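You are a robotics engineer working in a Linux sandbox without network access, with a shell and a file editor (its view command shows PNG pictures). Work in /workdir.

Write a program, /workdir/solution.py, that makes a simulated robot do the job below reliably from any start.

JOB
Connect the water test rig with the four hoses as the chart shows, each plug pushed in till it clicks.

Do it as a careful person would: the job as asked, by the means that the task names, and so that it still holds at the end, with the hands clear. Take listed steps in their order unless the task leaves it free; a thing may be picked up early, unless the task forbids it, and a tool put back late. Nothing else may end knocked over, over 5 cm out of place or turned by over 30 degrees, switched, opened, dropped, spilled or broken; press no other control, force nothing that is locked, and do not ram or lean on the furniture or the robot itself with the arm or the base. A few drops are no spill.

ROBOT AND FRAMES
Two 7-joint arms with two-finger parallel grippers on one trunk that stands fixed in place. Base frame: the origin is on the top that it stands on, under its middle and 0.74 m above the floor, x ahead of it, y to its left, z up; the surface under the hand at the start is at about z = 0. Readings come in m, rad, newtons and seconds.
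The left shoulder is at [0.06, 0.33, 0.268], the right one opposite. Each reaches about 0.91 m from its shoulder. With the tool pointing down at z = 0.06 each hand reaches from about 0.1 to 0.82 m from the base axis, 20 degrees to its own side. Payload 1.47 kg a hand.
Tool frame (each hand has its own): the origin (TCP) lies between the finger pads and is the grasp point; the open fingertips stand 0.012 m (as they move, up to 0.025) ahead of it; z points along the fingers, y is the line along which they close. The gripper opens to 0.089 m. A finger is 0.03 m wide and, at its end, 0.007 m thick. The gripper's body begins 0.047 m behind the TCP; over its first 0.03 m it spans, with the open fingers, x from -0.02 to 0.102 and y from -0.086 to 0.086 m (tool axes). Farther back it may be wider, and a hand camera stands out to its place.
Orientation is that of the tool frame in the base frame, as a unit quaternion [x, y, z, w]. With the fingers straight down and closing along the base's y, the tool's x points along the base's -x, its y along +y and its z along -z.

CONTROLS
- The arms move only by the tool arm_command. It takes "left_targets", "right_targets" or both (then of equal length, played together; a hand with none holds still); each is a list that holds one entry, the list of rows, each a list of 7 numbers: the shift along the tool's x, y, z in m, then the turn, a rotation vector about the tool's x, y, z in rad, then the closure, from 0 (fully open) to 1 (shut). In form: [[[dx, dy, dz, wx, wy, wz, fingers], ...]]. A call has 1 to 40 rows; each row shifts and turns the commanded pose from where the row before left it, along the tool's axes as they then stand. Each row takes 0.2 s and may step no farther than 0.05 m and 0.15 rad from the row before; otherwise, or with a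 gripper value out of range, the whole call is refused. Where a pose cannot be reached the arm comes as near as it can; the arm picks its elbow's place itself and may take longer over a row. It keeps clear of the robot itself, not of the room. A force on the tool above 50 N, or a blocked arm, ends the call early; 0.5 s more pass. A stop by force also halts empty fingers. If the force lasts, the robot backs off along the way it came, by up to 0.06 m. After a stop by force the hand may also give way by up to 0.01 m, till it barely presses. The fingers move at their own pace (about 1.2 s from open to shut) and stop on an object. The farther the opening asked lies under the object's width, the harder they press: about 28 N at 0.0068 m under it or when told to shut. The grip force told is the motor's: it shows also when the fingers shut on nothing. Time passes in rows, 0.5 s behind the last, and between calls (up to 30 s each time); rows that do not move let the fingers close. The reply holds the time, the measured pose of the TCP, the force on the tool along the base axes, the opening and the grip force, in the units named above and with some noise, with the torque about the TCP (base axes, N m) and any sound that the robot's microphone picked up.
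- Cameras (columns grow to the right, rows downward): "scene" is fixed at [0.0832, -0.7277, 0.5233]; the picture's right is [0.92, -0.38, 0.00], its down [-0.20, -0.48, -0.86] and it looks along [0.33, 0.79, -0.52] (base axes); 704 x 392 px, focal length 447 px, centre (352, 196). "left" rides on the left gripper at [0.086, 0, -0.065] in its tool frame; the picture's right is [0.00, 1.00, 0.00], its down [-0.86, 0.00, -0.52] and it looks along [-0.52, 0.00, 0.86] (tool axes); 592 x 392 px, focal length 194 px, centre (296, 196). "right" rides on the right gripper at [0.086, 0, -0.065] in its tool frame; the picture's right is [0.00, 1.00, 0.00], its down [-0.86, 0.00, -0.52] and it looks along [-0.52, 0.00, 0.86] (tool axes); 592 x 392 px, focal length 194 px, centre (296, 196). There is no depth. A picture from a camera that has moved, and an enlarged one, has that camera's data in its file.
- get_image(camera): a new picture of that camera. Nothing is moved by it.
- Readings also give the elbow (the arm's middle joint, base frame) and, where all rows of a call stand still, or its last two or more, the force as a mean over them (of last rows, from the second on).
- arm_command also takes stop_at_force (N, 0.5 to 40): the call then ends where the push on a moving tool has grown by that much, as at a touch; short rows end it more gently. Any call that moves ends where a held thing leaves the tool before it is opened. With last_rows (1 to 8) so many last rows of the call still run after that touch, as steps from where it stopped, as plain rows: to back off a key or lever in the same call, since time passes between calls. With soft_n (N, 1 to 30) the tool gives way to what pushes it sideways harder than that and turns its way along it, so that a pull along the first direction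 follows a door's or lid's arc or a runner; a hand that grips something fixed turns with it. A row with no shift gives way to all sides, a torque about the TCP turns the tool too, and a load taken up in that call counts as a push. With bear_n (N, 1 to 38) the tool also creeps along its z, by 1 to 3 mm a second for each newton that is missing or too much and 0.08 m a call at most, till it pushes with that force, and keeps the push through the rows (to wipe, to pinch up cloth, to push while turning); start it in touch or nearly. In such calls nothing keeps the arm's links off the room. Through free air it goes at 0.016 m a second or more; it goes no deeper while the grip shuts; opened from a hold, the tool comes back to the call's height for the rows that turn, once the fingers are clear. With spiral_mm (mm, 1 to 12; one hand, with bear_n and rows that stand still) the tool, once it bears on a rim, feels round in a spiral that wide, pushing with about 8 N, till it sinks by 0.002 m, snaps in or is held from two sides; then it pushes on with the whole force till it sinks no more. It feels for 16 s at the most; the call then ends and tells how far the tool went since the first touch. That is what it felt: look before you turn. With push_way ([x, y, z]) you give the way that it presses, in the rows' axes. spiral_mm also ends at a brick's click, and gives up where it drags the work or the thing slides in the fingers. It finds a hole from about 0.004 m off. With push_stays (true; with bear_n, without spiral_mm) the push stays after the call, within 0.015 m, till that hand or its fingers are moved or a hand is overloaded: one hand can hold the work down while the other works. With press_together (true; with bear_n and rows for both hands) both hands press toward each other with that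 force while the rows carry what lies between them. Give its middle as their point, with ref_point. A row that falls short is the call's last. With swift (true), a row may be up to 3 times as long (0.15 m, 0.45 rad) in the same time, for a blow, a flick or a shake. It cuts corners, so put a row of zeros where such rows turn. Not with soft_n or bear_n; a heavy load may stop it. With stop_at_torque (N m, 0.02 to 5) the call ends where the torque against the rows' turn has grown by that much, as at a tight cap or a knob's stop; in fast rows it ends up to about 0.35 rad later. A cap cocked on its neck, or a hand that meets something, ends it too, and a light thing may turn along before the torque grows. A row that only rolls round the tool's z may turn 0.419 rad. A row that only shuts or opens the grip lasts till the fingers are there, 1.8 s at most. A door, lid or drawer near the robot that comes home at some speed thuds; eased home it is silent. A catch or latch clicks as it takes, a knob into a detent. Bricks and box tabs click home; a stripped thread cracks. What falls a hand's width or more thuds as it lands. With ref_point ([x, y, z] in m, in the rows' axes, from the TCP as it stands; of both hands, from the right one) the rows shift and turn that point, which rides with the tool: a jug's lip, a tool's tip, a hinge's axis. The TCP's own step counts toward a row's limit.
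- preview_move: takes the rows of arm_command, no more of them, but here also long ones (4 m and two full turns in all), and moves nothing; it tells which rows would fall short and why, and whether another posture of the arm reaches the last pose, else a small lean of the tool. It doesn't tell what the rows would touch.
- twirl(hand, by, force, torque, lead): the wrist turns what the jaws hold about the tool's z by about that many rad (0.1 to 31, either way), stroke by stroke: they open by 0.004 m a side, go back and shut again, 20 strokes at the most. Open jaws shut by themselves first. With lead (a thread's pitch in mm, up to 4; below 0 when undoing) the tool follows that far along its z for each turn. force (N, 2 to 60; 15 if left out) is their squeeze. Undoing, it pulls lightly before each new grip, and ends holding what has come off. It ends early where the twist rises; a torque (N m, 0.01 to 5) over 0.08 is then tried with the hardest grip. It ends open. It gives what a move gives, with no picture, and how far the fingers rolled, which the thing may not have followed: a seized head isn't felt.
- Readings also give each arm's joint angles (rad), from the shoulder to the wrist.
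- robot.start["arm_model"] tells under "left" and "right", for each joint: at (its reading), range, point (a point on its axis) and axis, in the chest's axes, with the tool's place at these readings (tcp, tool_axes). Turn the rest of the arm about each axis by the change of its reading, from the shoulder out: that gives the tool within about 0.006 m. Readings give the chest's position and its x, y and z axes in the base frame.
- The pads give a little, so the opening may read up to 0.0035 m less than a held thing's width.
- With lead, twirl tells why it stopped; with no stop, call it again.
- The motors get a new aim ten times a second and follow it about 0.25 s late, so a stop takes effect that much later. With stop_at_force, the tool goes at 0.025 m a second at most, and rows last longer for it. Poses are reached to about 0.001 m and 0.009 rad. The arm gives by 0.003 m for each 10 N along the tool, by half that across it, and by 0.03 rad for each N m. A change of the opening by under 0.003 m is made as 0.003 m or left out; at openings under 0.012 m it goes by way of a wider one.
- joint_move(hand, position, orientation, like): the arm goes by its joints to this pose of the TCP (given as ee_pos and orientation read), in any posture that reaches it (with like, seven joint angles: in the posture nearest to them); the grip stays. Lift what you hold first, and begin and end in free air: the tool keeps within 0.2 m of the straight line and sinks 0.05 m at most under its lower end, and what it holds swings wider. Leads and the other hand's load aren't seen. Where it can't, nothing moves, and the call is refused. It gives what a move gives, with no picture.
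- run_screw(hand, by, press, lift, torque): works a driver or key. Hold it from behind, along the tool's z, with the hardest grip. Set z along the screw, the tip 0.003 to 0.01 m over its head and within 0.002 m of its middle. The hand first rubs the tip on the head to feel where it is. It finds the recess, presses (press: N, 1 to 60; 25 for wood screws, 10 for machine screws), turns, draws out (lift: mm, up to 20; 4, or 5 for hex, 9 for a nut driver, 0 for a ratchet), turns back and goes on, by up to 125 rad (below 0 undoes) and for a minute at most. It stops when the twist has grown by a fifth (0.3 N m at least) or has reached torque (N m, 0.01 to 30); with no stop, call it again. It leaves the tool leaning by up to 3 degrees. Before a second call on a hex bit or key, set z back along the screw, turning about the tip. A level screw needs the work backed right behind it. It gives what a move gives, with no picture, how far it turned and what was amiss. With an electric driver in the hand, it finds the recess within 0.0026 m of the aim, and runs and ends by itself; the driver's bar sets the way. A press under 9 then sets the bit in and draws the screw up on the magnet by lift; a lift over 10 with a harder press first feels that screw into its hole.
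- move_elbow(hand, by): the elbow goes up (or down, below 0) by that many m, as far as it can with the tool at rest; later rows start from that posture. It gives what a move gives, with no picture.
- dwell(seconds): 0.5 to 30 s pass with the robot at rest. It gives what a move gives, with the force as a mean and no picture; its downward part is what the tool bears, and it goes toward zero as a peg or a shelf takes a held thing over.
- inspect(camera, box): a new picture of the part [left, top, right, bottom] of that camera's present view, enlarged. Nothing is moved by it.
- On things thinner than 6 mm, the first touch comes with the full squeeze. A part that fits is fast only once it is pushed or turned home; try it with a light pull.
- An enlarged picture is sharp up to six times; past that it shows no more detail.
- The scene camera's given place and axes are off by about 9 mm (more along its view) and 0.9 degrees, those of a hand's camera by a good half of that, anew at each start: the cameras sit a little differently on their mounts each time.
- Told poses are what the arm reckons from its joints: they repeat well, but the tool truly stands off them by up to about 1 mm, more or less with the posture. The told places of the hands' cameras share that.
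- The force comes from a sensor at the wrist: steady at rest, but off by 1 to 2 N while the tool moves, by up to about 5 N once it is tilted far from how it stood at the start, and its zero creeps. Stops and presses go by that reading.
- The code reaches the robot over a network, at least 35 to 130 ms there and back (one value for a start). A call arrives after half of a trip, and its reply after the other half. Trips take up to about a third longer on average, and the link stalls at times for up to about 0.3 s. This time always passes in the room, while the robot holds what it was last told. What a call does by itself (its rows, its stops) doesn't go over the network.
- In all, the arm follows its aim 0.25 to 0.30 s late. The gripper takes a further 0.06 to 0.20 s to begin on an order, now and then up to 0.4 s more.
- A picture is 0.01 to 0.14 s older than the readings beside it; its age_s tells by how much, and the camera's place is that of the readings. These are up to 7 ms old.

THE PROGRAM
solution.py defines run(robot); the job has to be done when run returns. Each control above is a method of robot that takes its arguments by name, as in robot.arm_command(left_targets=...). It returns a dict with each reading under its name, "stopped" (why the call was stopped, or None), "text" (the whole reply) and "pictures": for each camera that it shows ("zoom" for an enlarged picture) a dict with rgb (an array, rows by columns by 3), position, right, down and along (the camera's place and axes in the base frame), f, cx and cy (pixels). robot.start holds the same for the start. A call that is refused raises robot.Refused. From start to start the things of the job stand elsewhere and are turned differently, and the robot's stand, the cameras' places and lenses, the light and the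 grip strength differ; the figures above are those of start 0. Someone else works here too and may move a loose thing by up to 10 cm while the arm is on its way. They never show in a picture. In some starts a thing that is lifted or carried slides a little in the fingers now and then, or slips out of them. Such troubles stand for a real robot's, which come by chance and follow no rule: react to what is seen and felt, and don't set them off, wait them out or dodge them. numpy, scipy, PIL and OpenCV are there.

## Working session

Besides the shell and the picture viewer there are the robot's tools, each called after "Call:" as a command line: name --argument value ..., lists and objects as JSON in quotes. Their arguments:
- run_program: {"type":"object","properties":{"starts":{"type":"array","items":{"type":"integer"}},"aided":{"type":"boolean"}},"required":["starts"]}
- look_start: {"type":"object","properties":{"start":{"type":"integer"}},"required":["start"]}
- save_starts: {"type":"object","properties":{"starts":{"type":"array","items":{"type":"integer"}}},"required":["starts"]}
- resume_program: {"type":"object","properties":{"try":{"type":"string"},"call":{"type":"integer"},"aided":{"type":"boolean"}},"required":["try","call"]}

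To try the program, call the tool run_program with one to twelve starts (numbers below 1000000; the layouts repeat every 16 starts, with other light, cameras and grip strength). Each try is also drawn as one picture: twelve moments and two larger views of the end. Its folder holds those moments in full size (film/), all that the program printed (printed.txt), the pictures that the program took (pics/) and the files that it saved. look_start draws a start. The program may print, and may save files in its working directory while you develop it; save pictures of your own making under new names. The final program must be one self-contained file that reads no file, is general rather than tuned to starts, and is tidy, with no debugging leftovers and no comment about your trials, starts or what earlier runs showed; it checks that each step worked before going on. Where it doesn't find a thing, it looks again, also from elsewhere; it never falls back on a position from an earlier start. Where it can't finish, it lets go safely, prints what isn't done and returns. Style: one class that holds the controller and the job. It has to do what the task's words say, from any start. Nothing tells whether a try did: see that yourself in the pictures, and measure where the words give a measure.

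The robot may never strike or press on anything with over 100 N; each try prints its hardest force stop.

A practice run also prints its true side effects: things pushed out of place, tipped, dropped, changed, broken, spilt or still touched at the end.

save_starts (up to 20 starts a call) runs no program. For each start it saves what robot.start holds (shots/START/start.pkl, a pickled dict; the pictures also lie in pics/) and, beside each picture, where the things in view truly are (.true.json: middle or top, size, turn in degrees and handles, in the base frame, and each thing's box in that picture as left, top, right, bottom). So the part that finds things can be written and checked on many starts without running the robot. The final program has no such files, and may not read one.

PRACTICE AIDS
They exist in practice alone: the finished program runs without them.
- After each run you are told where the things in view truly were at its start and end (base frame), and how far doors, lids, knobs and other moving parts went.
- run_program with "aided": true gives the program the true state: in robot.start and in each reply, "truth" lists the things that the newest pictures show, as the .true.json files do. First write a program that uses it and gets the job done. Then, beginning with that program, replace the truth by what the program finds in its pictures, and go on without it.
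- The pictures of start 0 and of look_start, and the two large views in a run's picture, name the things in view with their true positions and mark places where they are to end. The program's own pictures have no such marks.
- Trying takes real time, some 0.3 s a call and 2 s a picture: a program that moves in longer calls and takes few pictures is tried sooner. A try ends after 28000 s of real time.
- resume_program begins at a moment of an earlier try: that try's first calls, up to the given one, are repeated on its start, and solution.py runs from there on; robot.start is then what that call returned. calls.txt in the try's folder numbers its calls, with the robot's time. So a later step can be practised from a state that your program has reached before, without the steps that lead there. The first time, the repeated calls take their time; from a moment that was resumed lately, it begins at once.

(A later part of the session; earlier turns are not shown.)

View /workdir/v/scene0.png

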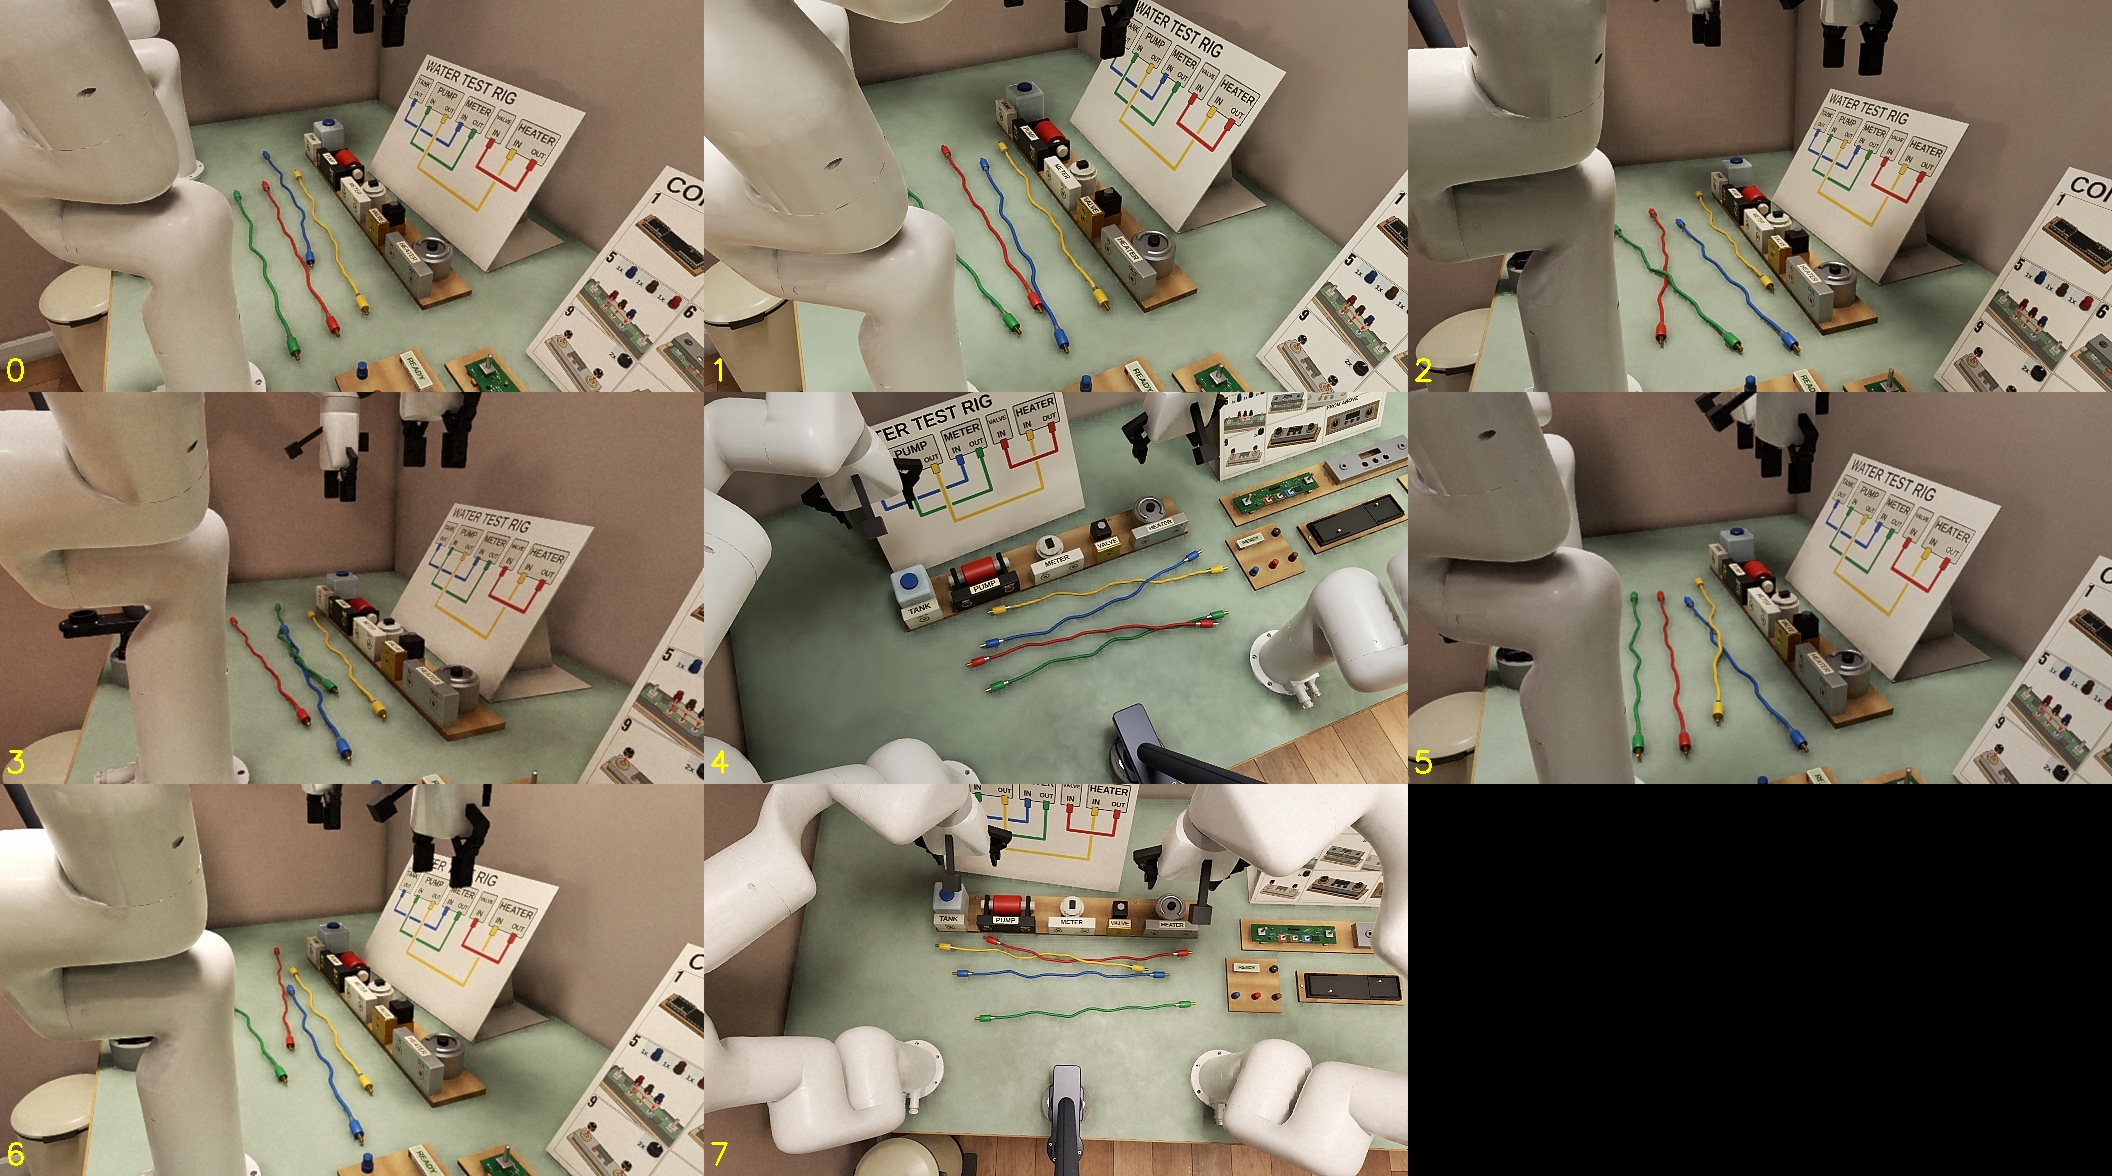

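View /workdir/v/scene1.png

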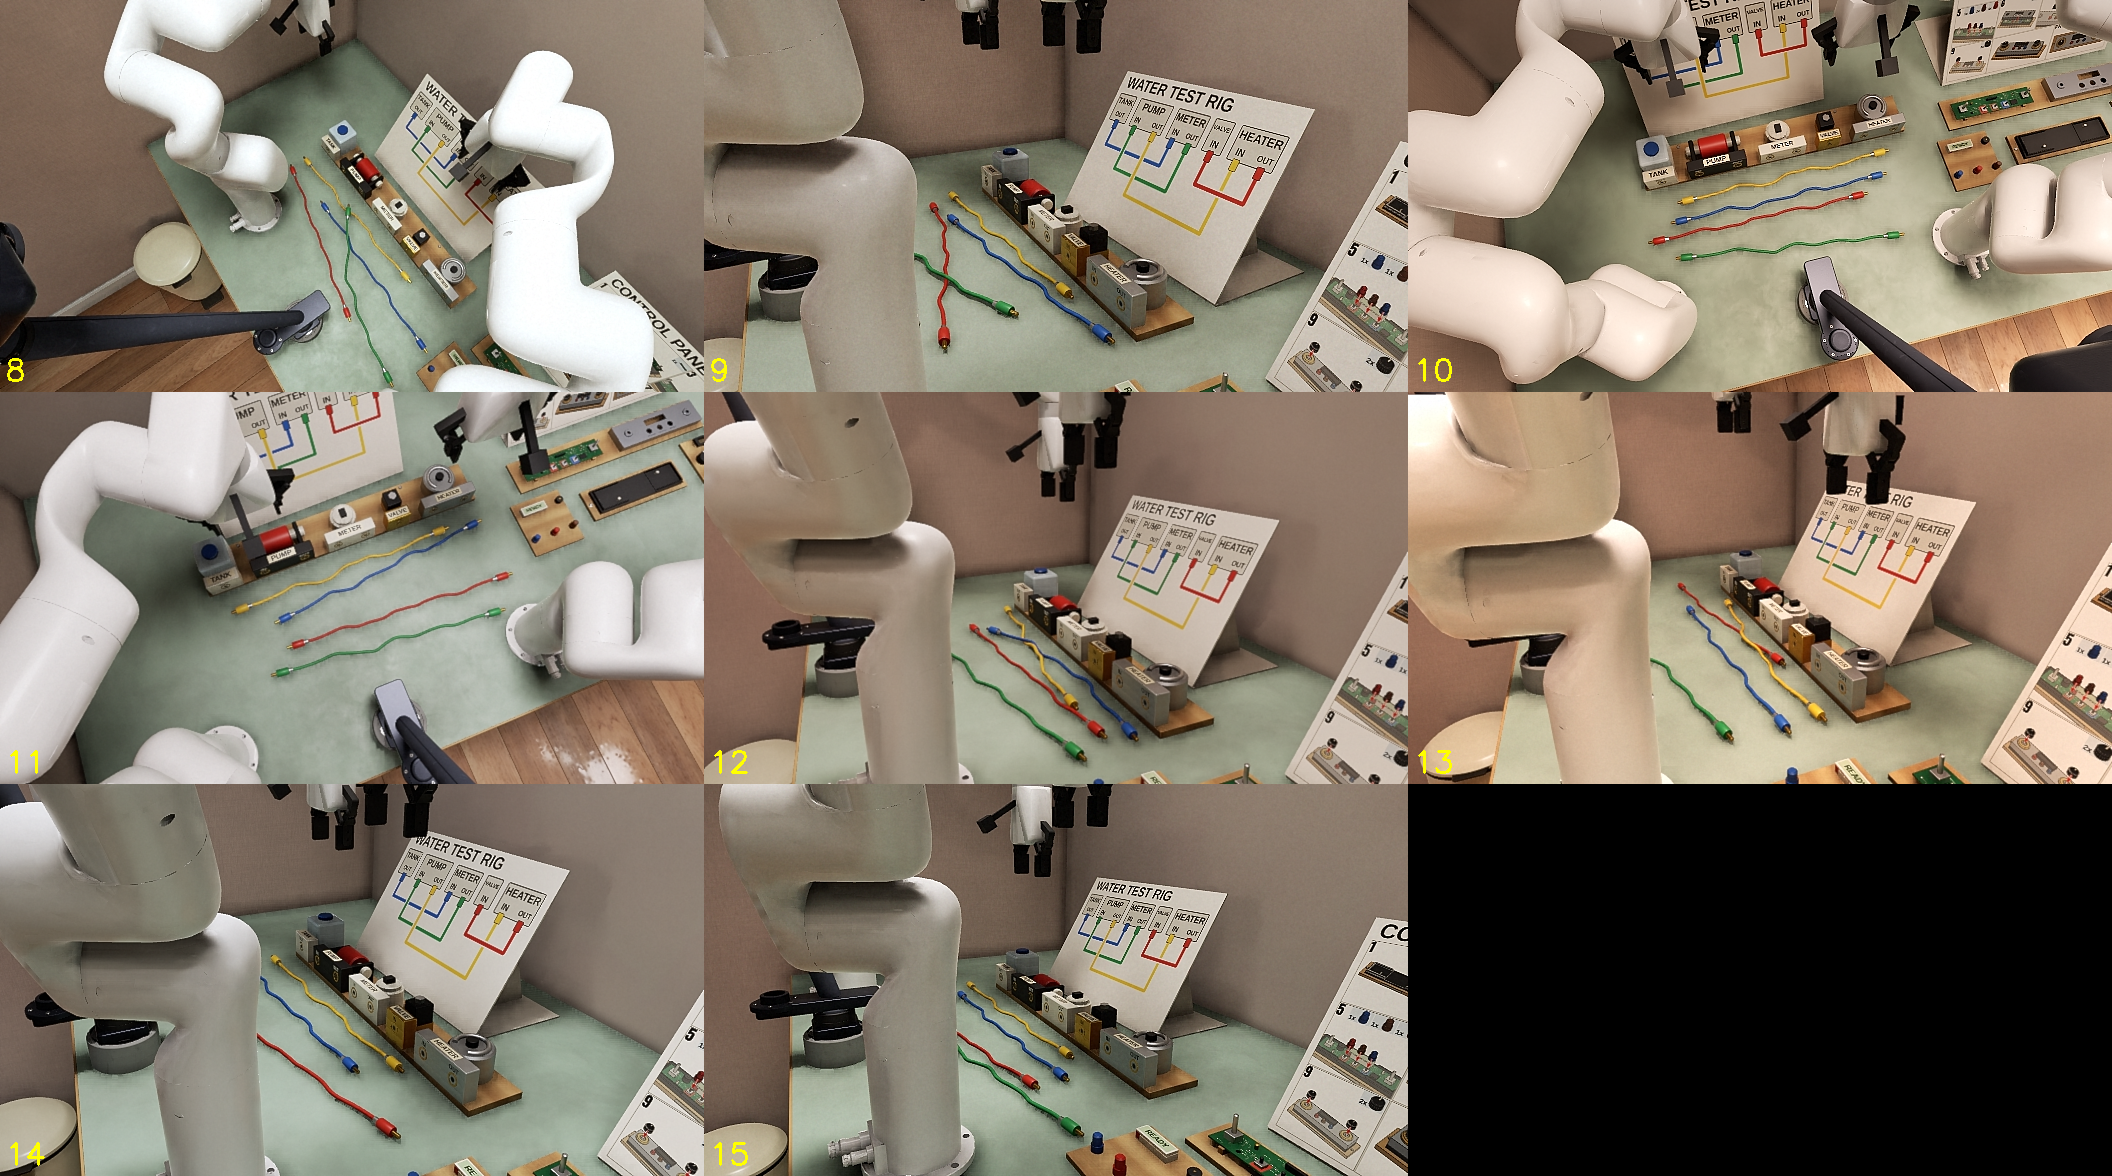

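View /workdir/v/right0.png

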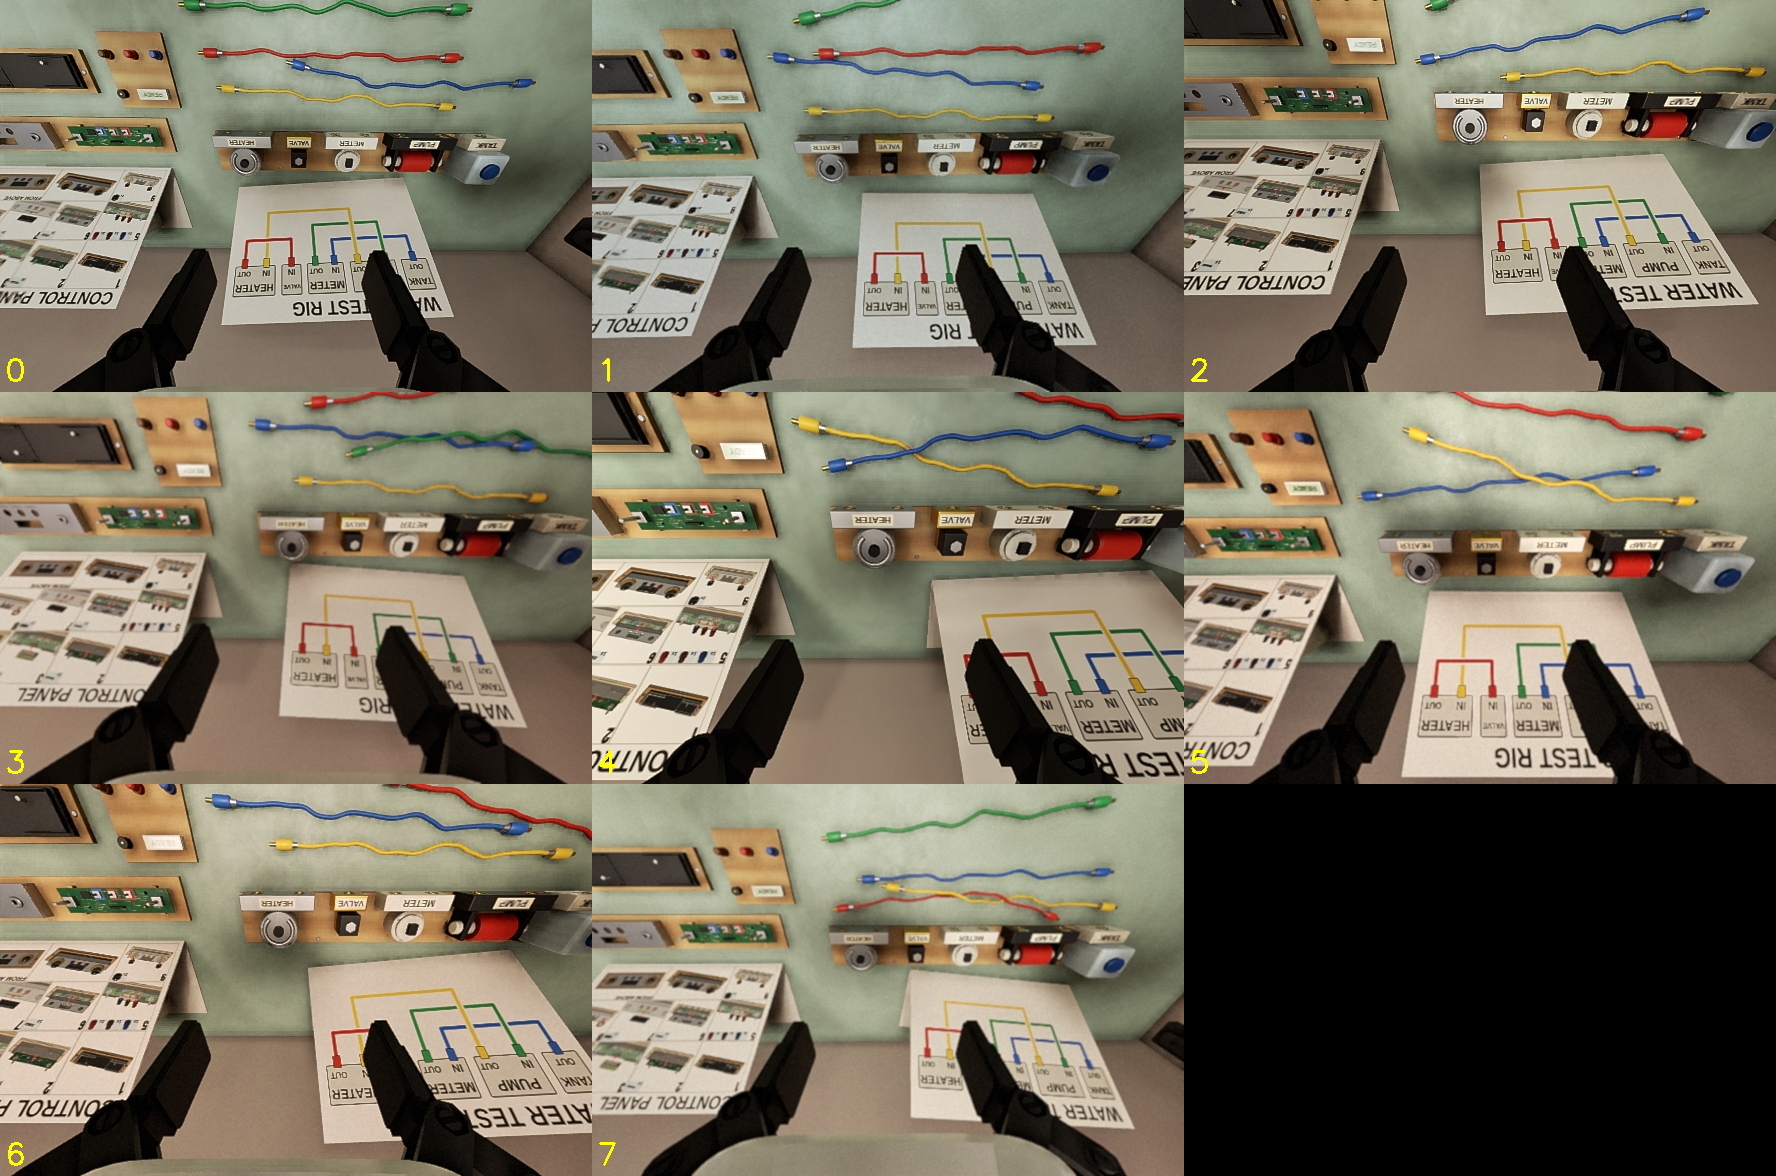

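```bash
cd /workdir && python3 -c "
import json,pickle
for i in range(16):
    d=pickle.load(open(f'shots/{i}/start.pkl','rb'))
    t=json.load(open(f'shots/{i}/pics/000_scene.true.json'))['things']
    print(i,'f',d['pictures']['left']['f'],d['pictures']['right']['f'],d['left_ee_pos'],d['right_ee_pos'],d['chest position'])
    s=''
    for x in t:
        if 'plug' in x['name'] or 'chart' in x['name']:
            s+=' %s(%.3f,%.3f,%.3f|%d)'%(x['name'][0],*x['centre'],x['yaw'])
        elif 'hose' not in x['name']: print(x)
    print(s)
"
```

```text
0 f 194.2 194.2 [0.4062, 0.222, 0.3099] [0.3733, -0.1181, 0.3867] [-0.0, -0.0001, 0.268]
 b(0.279,0.334,0.008|-175) b(0.255,-0.113,0.008|-9) g(0.174,0.158,0.008|-179) g(0.173,-0.291,0.008|179) y(0.323,0.197,0.008|180) y(0.295,-0.251,0.008|10) r(0.241,0.175,0.008|-8) r(0.238,-0.275,0.008|13) h(0.600,-0.044,0.133|-85)
1 f 194.2 194.2 [0.3556, 0.1636, 0.3326] [0.3732, -0.1166, 0.3482] [0.0001, -0.0001, 0.2679]
{'name': 'blue button', 'centre': [0.243, -0.37, 0.019], 'size': [0.015, 0.015, 0.022], 'yaw': -90.0, 'tilt': 0, 'foot_top_z': [0.008, 0.03], 'box': [376, 375, 388, 392]}
{'name': 'display module', 'centre': [0.307, -0.397, 0.015], 'size': [0.056, 0.018, 0.013], 'yaw': -90.0, 'tilt': 0, 'foot_top_z': [0.008, 0.021], 'box': [420, 361, 455, 392]}
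 b(0.295,0.157,0.008|177) b(0.249,-0.290,0.008|10) g(0.198,-0.235,0.008|-172) y(0.350,0.200,0.008|180) y(0.333,-0.249,0.008|2) r(0.239,0.236,0.008|-22) r(0.243,-0.213,0.008|86) h(0.620,0.036,0.133|-91)
2 f 194.2 194.2 [0.3438, 0.1875, 0.3811] [0.4448, -0.2061, 0.3682] [-0.0, -0.0, 0.2679]
{'name': 'display module', 'centre': [0.307, -0.397, 0.015], 'size': [0.056, 0.018, 0.013], 'yaw': -90.0, 'tilt': 0, 'foot_top_z': [0.008, 0.021], 'box': [385, 369, 413, 392]}
{'name': 'blue button', 'centre': [0.243, -0.37, 0.019], 'size': [0.015, 0.015, 0.022], 'yaw': -90.0, 'tilt': 0, 'foot_top_z': [0.008, 0.03], 'box': [336, 375, 349, 392]}
 b(0.264,0.146,0.008|-168) b(0.326,-0.299,0.008|16) g(0.133,0.162,0.007|-165) g(0.252,-0.271,0.007|-165) y(0.343,0.304,0.008|177) y(0.352,-0.145,0.008|18) r(0.217,0.224,0.008|2) r(0.162,-0.219,0.008|1) h(0.610,0.010,0.133|-86)
3 f 194.2 194.2 [0.3801, 0.096, 0.2919] [0.3813, -0.2624, 0.3599] [0.0, 0.0001, 0.268]
{'name': 'display module', 'centre': [0.307, -0.447, 0.015], 'size': [0.056, 0.018, 0.013], 'yaw': -90.0, 'tilt': 0, 'foot_top_z': [0.008, 0.021], 'box': [422, 382, 445, 392]}
{'name': 'blue button', 'centre': [0.243, -0.42, 0.019], 'size': [0.015, 0.015, 0.022], 'yaw': -90.0, 'tilt': 0, 'foot_top_z': [0.008, 0.03], 'box': [371, 388, 382, 392]}
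{'name': 'red button', 'centre': [0.243, -0.465, 0.019], 'size': [0.015, 0.015, 0.022], 'yaw': -90.0, 'tilt': 0, 'foot_top_z': [0.008, 0.03]}
 b(0.268,0.126,0.008|-180) b(0.242,-0.322,0.008|2) g(0.286,0.287,0.007|171) g(0.278,-0.158,0.008|-149) y(0.348,0.199,0.008|179) y(0.323,-0.249,0.008|1) r(0.171,0.215,0.008|1) r(0.214,-0.232,0.008|7) h(0.603,-0.075,0.133|-94)
4 f 194.2 194.2 [0.465, 0.264, 0.2877] [0.4153, -0.2055, 0.2833] [0.0001, 0.0001, 0.2679]
{'name': 'display module', 'centre': [0.307, -0.397, 0.015], 'size': [0.056, 0.018, 0.013], 'yaw': -90.0, 'tilt': 0, 'foot_top_z': [0.008, 0.021], 'box': [531, 141, 561, 159]}
{'name': 'blue button', 'centre': [0.243, -0.37, 0.019], 'size': [0.015, 0.015, 0.022], 'yaw': -90.0, 'tilt': 0, 'foot_top_z': [0.008, 0.03], 'box': [545, 174, 555, 185]}
{'name': 'panel key rack', 'centre': [0.271, -0.415, 0.004], 'size': [0.116, 0.124, 0.008], 'yaw': -90.0, 'tilt': 0, 'foot_top_z': [0.0, 0.008], 'box': [521, 130, 601, 199]}
 b(0.295,0.169,0.008|10) b(0.323,-0.276,0.008|5) g(0.212,0.187,0.008|-178) g(0.189,-0.261,0.008|158) y(0.356,0.135,0.008|178) y(0.277,-0.307,0.008|79) r(0.270,0.206,0.007|-2) r(0.180,-0.232,0.008|-36) h(0.599,0.098,0.133|-87)
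5 f 194.2 194.2 [0.4327, 0.163, 0.2971] [0.3741, -0.1163, 0.3079] [-0.0001, -0.0, 0.268]
{'name': 'blue button', 'centre': [0.243, -0.37, 0.019], 'size': [0.015, 0.015, 0.022], 'yaw': -90.0, 'tilt': 0, 'foot_top_z': [0.008, 0.03], 'box': [349, 384, 360, 392]}
{'name': 'display module', 'centre': [0.307, -0.397, 0.015], 'size': [0.056, 0.018, 0.013], 'yaw': -90.0, 'tilt': 0, 'foot_top_z': [0.008, 0.021], 'box': [398, 376, 423, 392]}
{'name': 'red button', 'centre': [0.243, -0.415, 0.019], 'size': [0.015, 0.015, 0.022], 'yaw': -90.0, 'tilt': 0, 'foot_top_z': [0.008, 0.03]}
 b(0.286,0.145,0.008|-172) b(0.320,-0.303,0.008|12) g(0.189,0.208,0.008|173) g(0.123,-0.237,0.008|170) y(0.330,0.230,0.007|-3) y(0.239,-0.208,0.007|-18) r(0.240,0.191,0.008|-13) r(0.180,-0.254,0.008|-3) h(0.607,-0.021,0.133|-91)
6 f 194.2 194.2 [0.3657, 0.1404, 0.3512] [0.4185, -0.1994, 0.3191] [0.0, 0.0001, 0.2681]
{'name': 'display module', 'centre': [0.307, -0.397, 0.015], 'size': [0.056, 0.018, 0.013], 'yaw': -90.0, 'tilt': 0, 'foot_top_z': [0.008, 0.021], 'box': [408, 361, 444, 392]}
{'name': 'blue button', 'centre': [0.243, -0.37, 0.019], 'size': [0.015, 0.015, 0.022], 'yaw': -90.0, 'tilt': 0, 'foot_top_z': [0.008, 0.03], 'box': [361, 369, 374, 390]}
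{'name': 'panel key rack', 'centre': [0.271, -0.415, 0.004], 'size': [0.116, 0.124, 0.008], 'yaw': -90.0, 'tilt': 0, 'foot_top_z': [0.0, 0.008], 'box': [337, 359, 452, 392]}
{'name': 'red button', 'centre': [0.243, -0.415, 0.019], 'size': [0.015, 0.015, 0.022], 'yaw': -90.0, 'tilt': 0, 'foot_top_z': [0.008, 0.03]}
 b(0.289,0.145,0.008|178) b(0.257,-0.303,0.008|1) g(0.195,-0.145,0.008|-176) y(0.321,0.235,0.008|-180) y(0.309,-0.214,0.008|4) r(0.317,0.380,0.008|-39) r(0.232,-0.061,0.008|-6) h(0.605,0.051,0.133|-84)
7 f 194.2 194.2 [0.4228, 0.1887, 0.2869] [0.3539, -0.1686, 0.3587] [-0.0, -0.0, 0.2682]
{'name': 'blue button', 'centre': [0.243, -0.37, 0.019], 'size': [0.015, 0.015, 0.022], 'yaw': -90.0, 'tilt': 0, 'foot_top_z': [0.008, 0.03], 'box': [527, 208, 536, 216]}
{'name': 'display module', 'centre': [0.307, -0.397, 0.015], 'size': [0.056, 0.018, 0.013], 'yaw': -90.0, 'tilt': 0, 'foot_top_z': [0.008, 0.021], 'box': [528, 179, 556, 189]}
{'name': 'red button', 'centre': [0.243, -0.415, 0.019], 'size': [0.015, 0.015, 0.022], 'yaw': -90.0, 'tilt': 0, 'foot_top_z': [0.008, 0.03], 'box': [547, 208, 557, 216]}
 b(0.277,0.244,0.008|-176) b(0.288,-0.205,0.008|6) g(0.176,0.186,0.008|-173) g(0.221,-0.261,0.008|-176) y(0.340,0.290,0.008|-5) y(0.302,-0.157,0.008|-30) r(0.358,0.182,0.008|91) r(0.341,-0.259,0.008|170) h(0.607,0.087,0.133|-97)
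8 f 194.2 194.2 [0.4006, 0.5165, 0.3102] [0.4625, -0.0123, 0.342] [0.0002, 0.0001, 0.2679]
 b(0.221,0.233,0.008|-176) b(0.210,-0.216,0.008|4) g(0.266,0.180,0.013|152) g(0.097,-0.226,0.007|172) y(0.261,0.389,0.008|-175) y(0.285,-0.060,0.008|13) r(0.208,0.389,0.008|-25) r(0.103,-0.047,0.008|-9) h(0.539,0.081,0.133|-90)
9 f 194.2 194.2 [0.3481, 0.1791, 0.3366] [0.3739, -0.1165, 0.3587] [0.0, 0.0001, 0.2678]
{'name': 'blue button', 'centre': [0.243, -0.37, 0.019], 'size': [0.015, 0.015, 0.022], 'yaw': -90.0, 'tilt': 0, 'foot_top_z': [0.008, 0.03]}
{'name': 'display module', 'centre': [0.307, -0.397, 0.015], 'size': [0.056, 0.018, 0.013], 'yaw': -90.0, 'tilt': 0, 'foot_top_z': [0.008, 0.021], 'box': [410, 380, 435, 392]}
 b(0.273,0.176,0.008|-169) b(0.344,-0.268,0.008|14) g(0.176,0.277,0.007|178) g(0.253,-0.158,0.007|-149) y(0.308,0.295,0.008|-173) y(0.347,-0.152,0.008|10) r(0.255,0.253,0.008|-4) r(0.159,-0.184,0.008|-5) h(0.603,-0.060,0.133|-86)
10 f 194.2 194.2 [0.4279, 0.1751, 0.2888] [0.3684, -0.1334, 0.3194] [0.0, 0.0, 0.268]
{'name': 'display module', 'centre': [0.257, -0.397, 0.015], 'size': [0.056, 0.018, 0.013], 'yaw': -90.0, 'tilt': 0, 'foot_top_z': [0.008, 0.021], 'box': [537, 139, 565, 154]}
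{'name': 'blue button', 'centre': [0.193, -0.37, 0.019], 'size': [0.015, 0.015, 0.022], 'yaw': -90.0, 'tilt': 0, 'foot_top_z': [0.008, 0.03], 'box': [546, 170, 555, 179]}
{'name': 'panel key rack', 'centre': [0.221, -0.415, 0.004], 'size': [0.116, 0.124, 0.008], 'yaw': -90.0, 'tilt': 0, 'foot_top_z': [0.0, 0.008], 'box': [529, 131, 595, 192]}
 b(0.240,0.251,0.008|-178) b(0.237,-0.198,0.008|4) g(0.158,0.255,0.008|174) g(0.098,-0.190,0.008|171) y(0.283,0.228,0.008|-177) y(0.289,-0.221,0.008|5) r(0.208,0.306,0.008|-30) r(0.203,-0.143,0.008|4) h(0.547,0.075,0.133|-89)
11 f 194.2 194.2 [0.3718, 0.1229, 0.3096] [0.3181, -0.2289, 0.3864] [-0.0, -0.0001, 0.2678]
{'name': 'blue button', 'centre': [0.243, -0.42, 0.019], 'size': [0.015, 0.015, 0.022], 'yaw': -90.0, 'tilt': 0, 'foot_top_z': [0.008, 0.03], 'box': [531, 142, 541, 152]}
{'name': 'display module', 'centre': [0.307, -0.447, 0.015], 'size': [0.056, 0.018, 0.013], 'yaw': -90.0, 'tilt': 0, 'foot_top_z': [0.008, 0.021], 'box': [519, 108, 547, 126]}
{'name': 'red button', 'centre': [0.243, -0.465, 0.019], 'size': [0.015, 0.015, 0.022], 'yaw': -90.0, 'tilt': 0, 'foot_top_z': [0.008, 0.03], 'box': [550, 135, 560, 144]}
 b(0.278,0.135,0.008|-172) b(0.325,-0.312,0.008|10) g(0.176,0.176,0.008|176) g(0.132,-0.271,0.008|173) y(0.328,0.210,0.008|-177) y(0.337,-0.239,0.008|6) r(0.217,0.128,0.008|-21) r(0.196,-0.320,0.008|1) h(0.592,-0.013,0.133|-89)
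12 f 194.2 194.2 [0.4404, 0.1426, 0.2816] [0.3458, -0.1852, 0.3655] [-0.0, -0.0, 0.2678]
{'name': 'blue button', 'centre': [0.243, -0.42, 0.019], 'size': [0.015, 0.015, 0.022], 'yaw': -90.0, 'tilt': 0, 'foot_top_z': [0.008, 0.03], 'box': [389, 387, 400, 392]}
{'name': 'display module', 'centre': [0.307, -0.447, 0.015], 'size': [0.056, 0.018, 0.013], 'yaw': -90.0, 'tilt': 0, 'foot_top_z': [0.008, 0.021], 'box': [436, 379, 462, 392]}
 b(0.283,0.117,0.008|-163) b(0.345,-0.320,0.007|175) g(0.161,0.108,0.008|-166) g(0.257,-0.331,0.008|-169) y(0.351,0.231,0.007|174) y(0.306,-0.216,0.007|179) r(0.249,0.147,0.008|1) r(0.306,-0.298,0.008|12) h(0.598,-0.035,0.133|-89)
13 f 194.2 194.2 [0.3648, 0.1428, 0.3857] [0.4161, -0.2035, 0.3032] [0.0001, -0.0001, 0.2679]
{'name': 'display module', 'centre': [0.307, -0.397, 0.015], 'size': [0.056, 0.018, 0.013], 'yaw': -90.0, 'tilt': 0, 'foot_top_z': [0.008, 0.021], 'box': [427, 367, 462, 392]}
{'name': 'blue button', 'centre': [0.243, -0.37, 0.019], 'size': [0.015, 0.015, 0.022], 'yaw': -90.0, 'tilt': 0, 'foot_top_z': [0.008, 0.03], 'box': [377, 375, 391, 392]}
{'name': 'panel key rack', 'centre': [0.271, -0.415, 0.004], 'size': [0.116, 0.124, 0.008], 'yaw': -90.0, 'tilt': 0, 'foot_top_z': [0.0, 0.008], 'box': [363, 366, 470, 392]}
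{'name': 'red button', 'centre': [0.243, -0.415, 0.019], 'size': [0.015, 0.015, 0.022], 'yaw': -90.0, 'tilt': 0, 'foot_top_z': [0.008, 0.03]}
 b(0.268,0.186,0.008|-176) b(0.281,-0.263,0.008|6) g(0.204,-0.246,0.008|-171) y(0.357,0.189,0.007|-7) y(0.337,-0.258,0.007|4) r(0.287,0.349,0.008|-165) r(0.350,-0.096,0.008|13) h(0.601,0.030,0.133|-87)
14 f 194.2 194.2 [0.3826, 0.0829, 0.287] [0.3543, -0.1669, 0.3508] [0.0001, -0.0002, 0.268]
{'name': 'blue button', 'centre': [0.243, -0.42, 0.019], 'size': [0.015, 0.015, 0.022], 'yaw': -90.0, 'tilt': 0, 'foot_top_z': [0.008, 0.03], 'box': [408, 387, 419, 392]}
{'name': 'display module', 'centre': [0.307, -0.447, 0.015], 'size': [0.056, 0.018, 0.013], 'yaw': -90.0, 'tilt': 0, 'foot_top_z': [0.008, 0.021], 'box': [454, 375, 484, 392]}
 b(0.259,0.269,0.008|-174) b(0.290,-0.179,0.008|9) g(0.206,0.221,0.008|168) y(0.324,0.243,0.008|-175) y(0.350,-0.206,0.008|8) r(0.163,0.114,0.008|23) r(0.269,-0.322,0.007|14) h(0.596,0.013,0.133|-90)
15 f 194.2 194.2 [0.385, 0.0696, 0.2979] [0.3538, -0.1677, 0.3843] [-0.0001, -0.0, 0.268]
 b(0.277,0.216,0.008|-175) b(0.296,-0.233,0.008|7) g(0.159,0.077,0.008|-168) g(0.240,-0.364,0.008|-171) y(0.319,0.281,0.008|-175) y(0.341,-0.167,0.008|7) r(0.167,0.207,0.008|0) r(0.243,-0.236,0.008|14) h(0.600,0.027,0.133|-88)
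```

Call:
look_start --start 7

```text
clock: 0.0
left_ee_pos: [0.4228, 0.1887, 0.2869]
left_orientation: [0.0, 1.0, 0.0, 0.0]
left_contact_force: [0.0, 0.0, 0.0]
left_moment: [0.0, 0.0, 0.0]
left_finger_gap: 0.0887
left_gripper_force: 0.1
left_joint angles: [1.274, -0.438, -0.757, 2.168, -0.305, 1.312, -2.496]
left_elbow: [0.0681, 0.4259, 0.5501]
right_ee_pos: [0.3539, -0.1686, 0.3587]
right_orientation: [0.001, 1.0, 0.001, 0.0]
right_contact_force: [0.0, 0.0, 0.0]
right_moment: [0.0, 0.0, 0.0]
right_finger_gap: 0.0887
right_gripper_force: 0.1
right_joint angles: [1.105, -0.543, -0.435, 2.112, -0.218, 1.531, -2.405]
right_elbow: [0.0299, -0.4391, 0.5431]
chest position: [-0.0, -0.0, 0.2682]
chest axes: [[1.0, 0.0, 0.0], [0.0, 1.0, 0.0], [0.0, 0.0, 1.0]]
pictures: runs/002_start7/pics/000_scene.png, runs/002_start7/pics/000_right.png, runs/002_start7/pics/000_left.png
```

View /workdir/runs/002_start7/pics/000_scene.png

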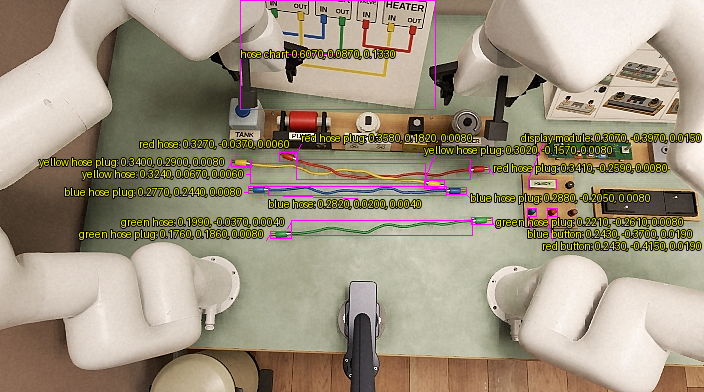

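```bash
cd /workdir && cat > base.py <<'EOF'
import numpy as np, pickle, time
from scipy.spatial.transform import Rotation as Rot
DOWN = np.array([[-1.,0,0],[0,1,0],[0,0,-1]])
def tool(yaw=0., pitch=0.):
    return Rot.from_euler('z',yaw).as_matrix() @ Rot.from_euler('y',-pitch).as_matrix() @ DOWN
class B:
    def __init__(s, robot):
        s.r=robot; s.last=robot.start; s.grip={'left':0.,'right':0.}; s.n=0; s.log=[]
    def pose(s,h):
        return np.array(s.last[h+'_ee_pos']), Rot.from_quat(s.last[h+'_orientation']).as_matrix()
    def rows(s,h,path,step=0.04,turn=0.14,grip=None):
        p,R=s.pose(h); rows=[]
        if grip is not None: s.grip[h]=grip
        for q,S in path:
            q=np.array(q,float)
            w=Rot.from_matrix(R.T@S).as_rotvec()
            n=max(1,int(np.ceil(max(np.linalg.norm(q-p)/step,np.linalg.norm(w)/turn))))
            d=(q-p)/n
            for i in range(n):
                rows.append([*(R.T@d),*(w/n),s.grip[h]]); R=R@Rot.from_rotvec(w/n).as_matrix()
            p=q
        return [[float(x) for x in r] for r in rows]
    def move(s,h,path,step=0.04,turn=0.14,grip=None,**kw):
        rows=s.rows(h,path,step,turn,grip)
        for i in range(0,len(rows),40):
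            s.cmd(h,rows[i:i+40],**kw)
        return s.last
    def cmd(s,h,rows,**kw):
        t=time.time()
        s.last=s.r.arm_command(**{h+'_targets':[rows]},**kw)
        L=s.last
        print('cmd',h,len(rows),kw,'t',L['clock'],L[h+'_ee_pos'],L[h+'_orientation'],'F',L[h+'_contact_force'],'gap',L[h+'_finger_gap'],L[h+'_gripper_force'],L['stopped'],list(L['pictures']),'%.1f'%(time.time()-t))
        return L
    def pic(s,h,box=None,tag=''):
        t=time.time()
        r=s.r.get_image(camera=h) if box is None else s.r.inspect(camera=h,box=[int(b) for b in box])
        p=list(r['pictures'].values())[0]
        print('pic',len(s.log),h,box,tag,p['rgb'].shape,p['f'],p['cx'],p['cy'],'%.1f'%(time.time()-t))
        s.log.append(dict(p,hand=h,box=box,tag=tag,pose=s.pose(h) if h!='scene' else None,truth=r.get('truth'),text=r['text']))
        pickle.dump(s.log,open('log.pkl','wb'))
        return p
EOF
cat base.py > solution.py; cat >> solution.py <<'EOF'
def run(robot):
    b=B(robot)
    b.move('left',[([0.35,0.4,0.3],tool())])
    print(b.last['text'])
    b.move('right',[([0.30,0.0,0.12],tool(0,0.5))])
    b.pic('right')
    print(b.log[-1]['text'])
    b.pic('right',[148,98,444,294])
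    print(b.log[-1]['text'])
    b.move('right',[([0.34,0.0,0.07],tool(0,0.4))])
    b.pic('right')
    b.pic('right',[198,130,394,260])
    b.move('right',[([0.34,-0.15,0.07],tool(0,0.4))])
    b.pic('right')
    b.move('right',[([0.34,0.15,0.07],tool(0,0.4))])
    b.pic('right')
    b.move('right',[([0.295,-0.251,0.08],tool(-np.pi/2,0))])
    b.pic('right')
    b.pic('right',[246,163,346,229])
    b.move('right',[([0.25,-0.1,0.3],tool(0,-0.5))])
    b.pic('right')
    b.pic('scene')
EOF
```

```text
(no output)
```

Call:
run_program --starts '[0]' --aided true

```text
start 0: the program ran to its end; ended at 16 s after 17 calls; force stops 0; side effects: pressed on wally+ with the arm or base; picture: runs/003_start0/film.png
truly, at the start (base frame, m): blue hose middle [0.28, 0.11, 0.004]; blue hose plug middle [0.279, 0.334, 0.008], turned -175.0 degrees; blue hose plug middle [0.255, -0.113, 0.008], turned -9.0 degrees; green hose middle [0.174, -0.066, 0.004]; green hose plug middle [0.174, 0.158, 0.008], turned -179.0 degrees; green hose plug middle [0.173, -0.291, 0.008], turned 179.0 degrees; yellow hose middle [0.31, -0.027, 0.004]; yellow hose plug middle [0.323, 0.197, 0.008], turned 180.0 degrees; yellow hose plug middle [0.295, -0.251, 0.008], turned 10.0 degrees; red hose middle [0.239, -0.05, 0.004]; red hose plug middle [0.241, 0.175, 0.008], turned -8.0 degrees; red hose plug middle [0.238, -0.275, 0.008], turned 13.0 degrees; hose chart middle [0.6, -0.044, 0.133], turned -85.0 degrees
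truly, at the end (base frame, m): blue hose middle [0.28, 0.11, 0.004]; blue hose plug middle [0.279, 0.334, 0.008], turned -175.0 degrees; blue hose plug middle [0.255, -0.113, 0.008], turned -9.0 degrees; green hose middle [0.174, -0.066, 0.004]; green hose plug middle [0.174, 0.158, 0.008], turned -179.0 degrees; green hose plug middle [0.173, -0.291, 0.008], turned 179.0 degrees; yellow hose middle [0.31, -0.027, 0.004]; yellow hose plug middle [0.323, 0.197, 0.008], turned 180.0 degrees; yellow hose plug middle [0.295, -0.251, 0.008], turned 10.0 degrees; red hose middle [0.239, -0.05, 0.004]; red hose plug middle [0.241, 0.175, 0.008], turned -8.0 degrees; red hose plug middle [0.238, -0.275, 0.008], turned 13.0 degrees; blue button middle [0.243, -0.37, 0.019], turned -90.0 degrees; hose chart middle [0.6, -0.044, 0.133], turned -85.0 degrees; display module middle [0.307, -0.397, 0.015], turned -90.0 degrees; red button middle [0.243, -0.415, 0.019], turned -90.0 degrees
side); the commanded pose is now the measured one [] 1.1
clock: 2.4
left_ee_pos: [0.3758, 0.3203, 0.3071]
left_orientation: [0.004, 1.0, -0.003, 0.004]
left_contact_force: [-0.3, -1.0, 0.5]
left_moment: [0.09, -0.04, -0.02]
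left_finger_gap: 0.0888
left_gripper_force: 0.1
left_joint angles: [1.22, -0.937, -0.768, 2.285, -0.597, 1.613, -2.484]
left_elbow: [0.0211, 0.5439, 0.4721]
right_ee_pos: [0.3734, -0.1178, 0.3866]
right_orientation: [-0.001, 1.0, 0.001, 0.0]
right_contact_force: [0.0, 0.2, -0.1]
right_moment: [-0.02, -0.01, 0.0]
right_finger_gap: 0.0888
right_gripper_force: 0.1
right_joint angles: [0.955, -0.335, -0.286, 1.908, -0.093, 1.555, -2.457]
right_elbow: [0.044, -0.3781, 0.561]
left joints allow a turn about the tool's z of: [1.396, -6.283]
the left forearm leant on something, up to 192 N
chest position: [0.0001, 0.0002, 0.268]
chest axes: [[1.0, 0.0, -0.0001], [0.0, 1.0, -0.0002], [0.0001, 0.0002, 1.0]]
hardest press of base, trunk or arm so far: 192 N
stops so far: 1
stopped in row 5 (left hand): the arm was blocked (forearm on something outside); the commanded pose is now the measured one
cmd right 8 {} t 4.6 [0.2998, -0.0004, 0.12] [0.001, 0.969, 0.001, 0.245] F [-0.3, -0.8, 0.1] gap 0.0888 0.0 None [] 1.1
pic 0 right None  (392, 592, 3) 194.2 296.0 196.0 0.7
taken
pic 1 right [148, 98, 444, 294]  (392, 592, 3) 388.4 296.0 196.0 0.4
2.00 times; it has an f, cx and cy of its own
cmd right 2 {} t 5.7 [0.3403, -0.0, 0.0698] [-0.001, 0.98, -0.003, 0.201] F [-0.5, -0.4, 0.2] gap 0.0888 0.2 None [] 0.6
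pic 2 right None  (392, 592, 3) 194.2 296.0 196.0 0.5
pic 3 right [198, 130, 394, 260]  (392, 592, 3) 585.6 296.0 199.0 0.3
cmd right 4 {} t 7.2 [0.3402, -0.1506, 0.0696] [-0.001, 0.98, 0.001, 0.198] F [-0.2, -0.6, 0.3] gap 0.0888 0.0 None [] 0.8
pic 4 right None  (392, 592, 3) 194.2 296.0 196.0 0.4
cmd right 8 {} t 9.6 [0.3407, 0.1515, 0.0709] [-0.001, 0.98, -0.001, 0.198] F [-0.2, -0.5, 0.4] gap 0.0888 0.1 None [] 1.1
pic 5 right None  (392, 592, 3) 194.2 296.0 196.0 0.4
cmd right 12 {} t 12.9 [0.2938, -0.252, 0.0777] [0.709, 0.705, 0.003, -0.002] F [0.0, 0.0, 0.3] gap 0.0888 0.1 None [] 1.5
pic 6 right None  (392, 592, 3) 194.2 296.0 196.0 0.7
pic 7 right [246, 163, 346, 229]  (392, 592, 3) 1149.6 296.0 196.0 0.3
cmd right 12 {} t 16.0 [0.249, -0.0989, 0.3007] [-0.004, 0.969, -0.002, -0.245] F [-0.7, -0.5, -0.9] gap 0.0888 0.1 None [] 1.4
pic 8 right None  (392, 592, 3) 194.2 296.0 196.0 0.4
pic 9 scene None  (392, 704, 3) 446.8 352.0 196.0 0.4
```

```bash
cd /workdir && ls -R runs/003_start0; cat runs/003_start0/calls.txt | head -20; python3 -c "
import pickle,numpy as np,cv2
L=pickle.load(open('runs/003_start0/log.pkl','rb'))
ims=[np.ascontiguousarray(l['rgb'][::-1,::-1]) for l in L[:9]]
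g=np.vstack([np.hstack(ims[i*3:i*3+3]) for i in range(3)])
cv2.imwrite('v/a.png',g[...,::-1])
for l in L: print(set(x['name'] for x in l['truth']) if isinstance(l['truth'],list) else l['truth'])
"
```

```text
runs/003_start0:
calls.txt
film
film.png
log.pkl
pics
printed.txt
solution.py

runs/003_start0/film:
00_0s.png
01_0s.png
02_6s.png
03_6s.png
04_6s.png
05_13s.png
06_13s.png
07_16s.png
08_16s.png
09_16s.png
10_16s.png
11_16s.png

runs/003_start0/pics:
000_left.json
000_left.png
000_right.json
000_right.png
000_scene.json
000_scene.png
003_right.json
003_right.png
004_zoom.json
004_zoom.png
007_right.json
007_right.png
008_zoom.json
008_zoom.png
010_right.json
010_right.png
012_right.json
012_right.png
015_right.json
015_right.png
016_zoom.json
016_zoom.png
018_right.json
018_right.png
019_scene.json
019_scene.png
1 2.4 s arm_command
2 4.6 s arm_command
3 4.6 s get_image
4 4.7 s inspect
5 5.7 s arm_command
6 5.7 s get_image
7 5.8 s inspect
8 7.2 s arm_command
9 7.2 s get_image
10 9.6 s arm_command
11 9.7 s get_image
12 12.9 s arm_command
13 12.9 s get_image
14 13.0 s inspect
15 16.0 s arm_command
16 16.1 s get_image
17 16.1 s get_image
{'green hose plug', 'yellow hose plug', 'red hose plug', 'blue hose', 'blue button', 'blue hose plug', 'green hose', 'display module', 'red hose', 'panel key rack', 'hose chart', 'yellow hose'}
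{'green hose plug', 'yellow hose plug', 'red hose plug', 'blue hose', 'blue button', 'blue hose plug', 'green hose', 'display module', 'red hose', 'panel key rack', 'hose chart', 'yellow hose'}
{'green hose plug', 'yellow hose plug', 'red hose plug', 'blue hose', 'blue button', 'blue hose plug', 'green hose', 'display module', 'red hose', 'panel key rack', 'hose chart', 'yellow hose'}
{'green hose plug', 'yellow hose plug', 'red hose plug', 'blue hose', 'blue button', 'blue hose plug', 'green hose', 'display module', 'red hose', 'panel key rack', 'hose chart', 'yellow hose'}
{'green hose plug', 'yellow hose plug', 'red hose plug', 'blue hose', 'blue button', 'blue hose plug', 'green hose', 'display module', 'red hose', 'panel key rack', 'hose chart', 'yellow hose'}
{'green hose plug', 'yellow hose plug', 'red hose plug', 'blue hose', 'blue hose plug', 'green hose', 'red hose', 'hose chart', 'yellow hose'}
{'green hose plug', 'yellow hose plug', 'red hose plug', 'blue hose', 'blue button', 'blue hose plug', 'green hose', 'display module', 'red hose', 'panel key rack', 'red button', 'yellow hose'}
{'green hose plug', 'yellow hose plug', 'red hose plug', 'blue hose', 'blue button', 'blue hose plug', 'green hose', 'display module', 'red hose', 'panel key rack', 'red button', 'yellow hose'}
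{'green hose plug', 'yellow hose plug', 'red hose plug', 'blue hose', 'blue button', 'blue hose plug', 'green hose', 'display module', 'red hose', 'hose chart', 'red button', 'yellow hose'}
{'green hose plug', 'yellow hose plug', 'red hose plug', 'blue hose', 'blue button', 'blue hose plug', 'green hose', 'display module', 'red hose', 'hose chart', 'red button', 'yellow hose'}
```

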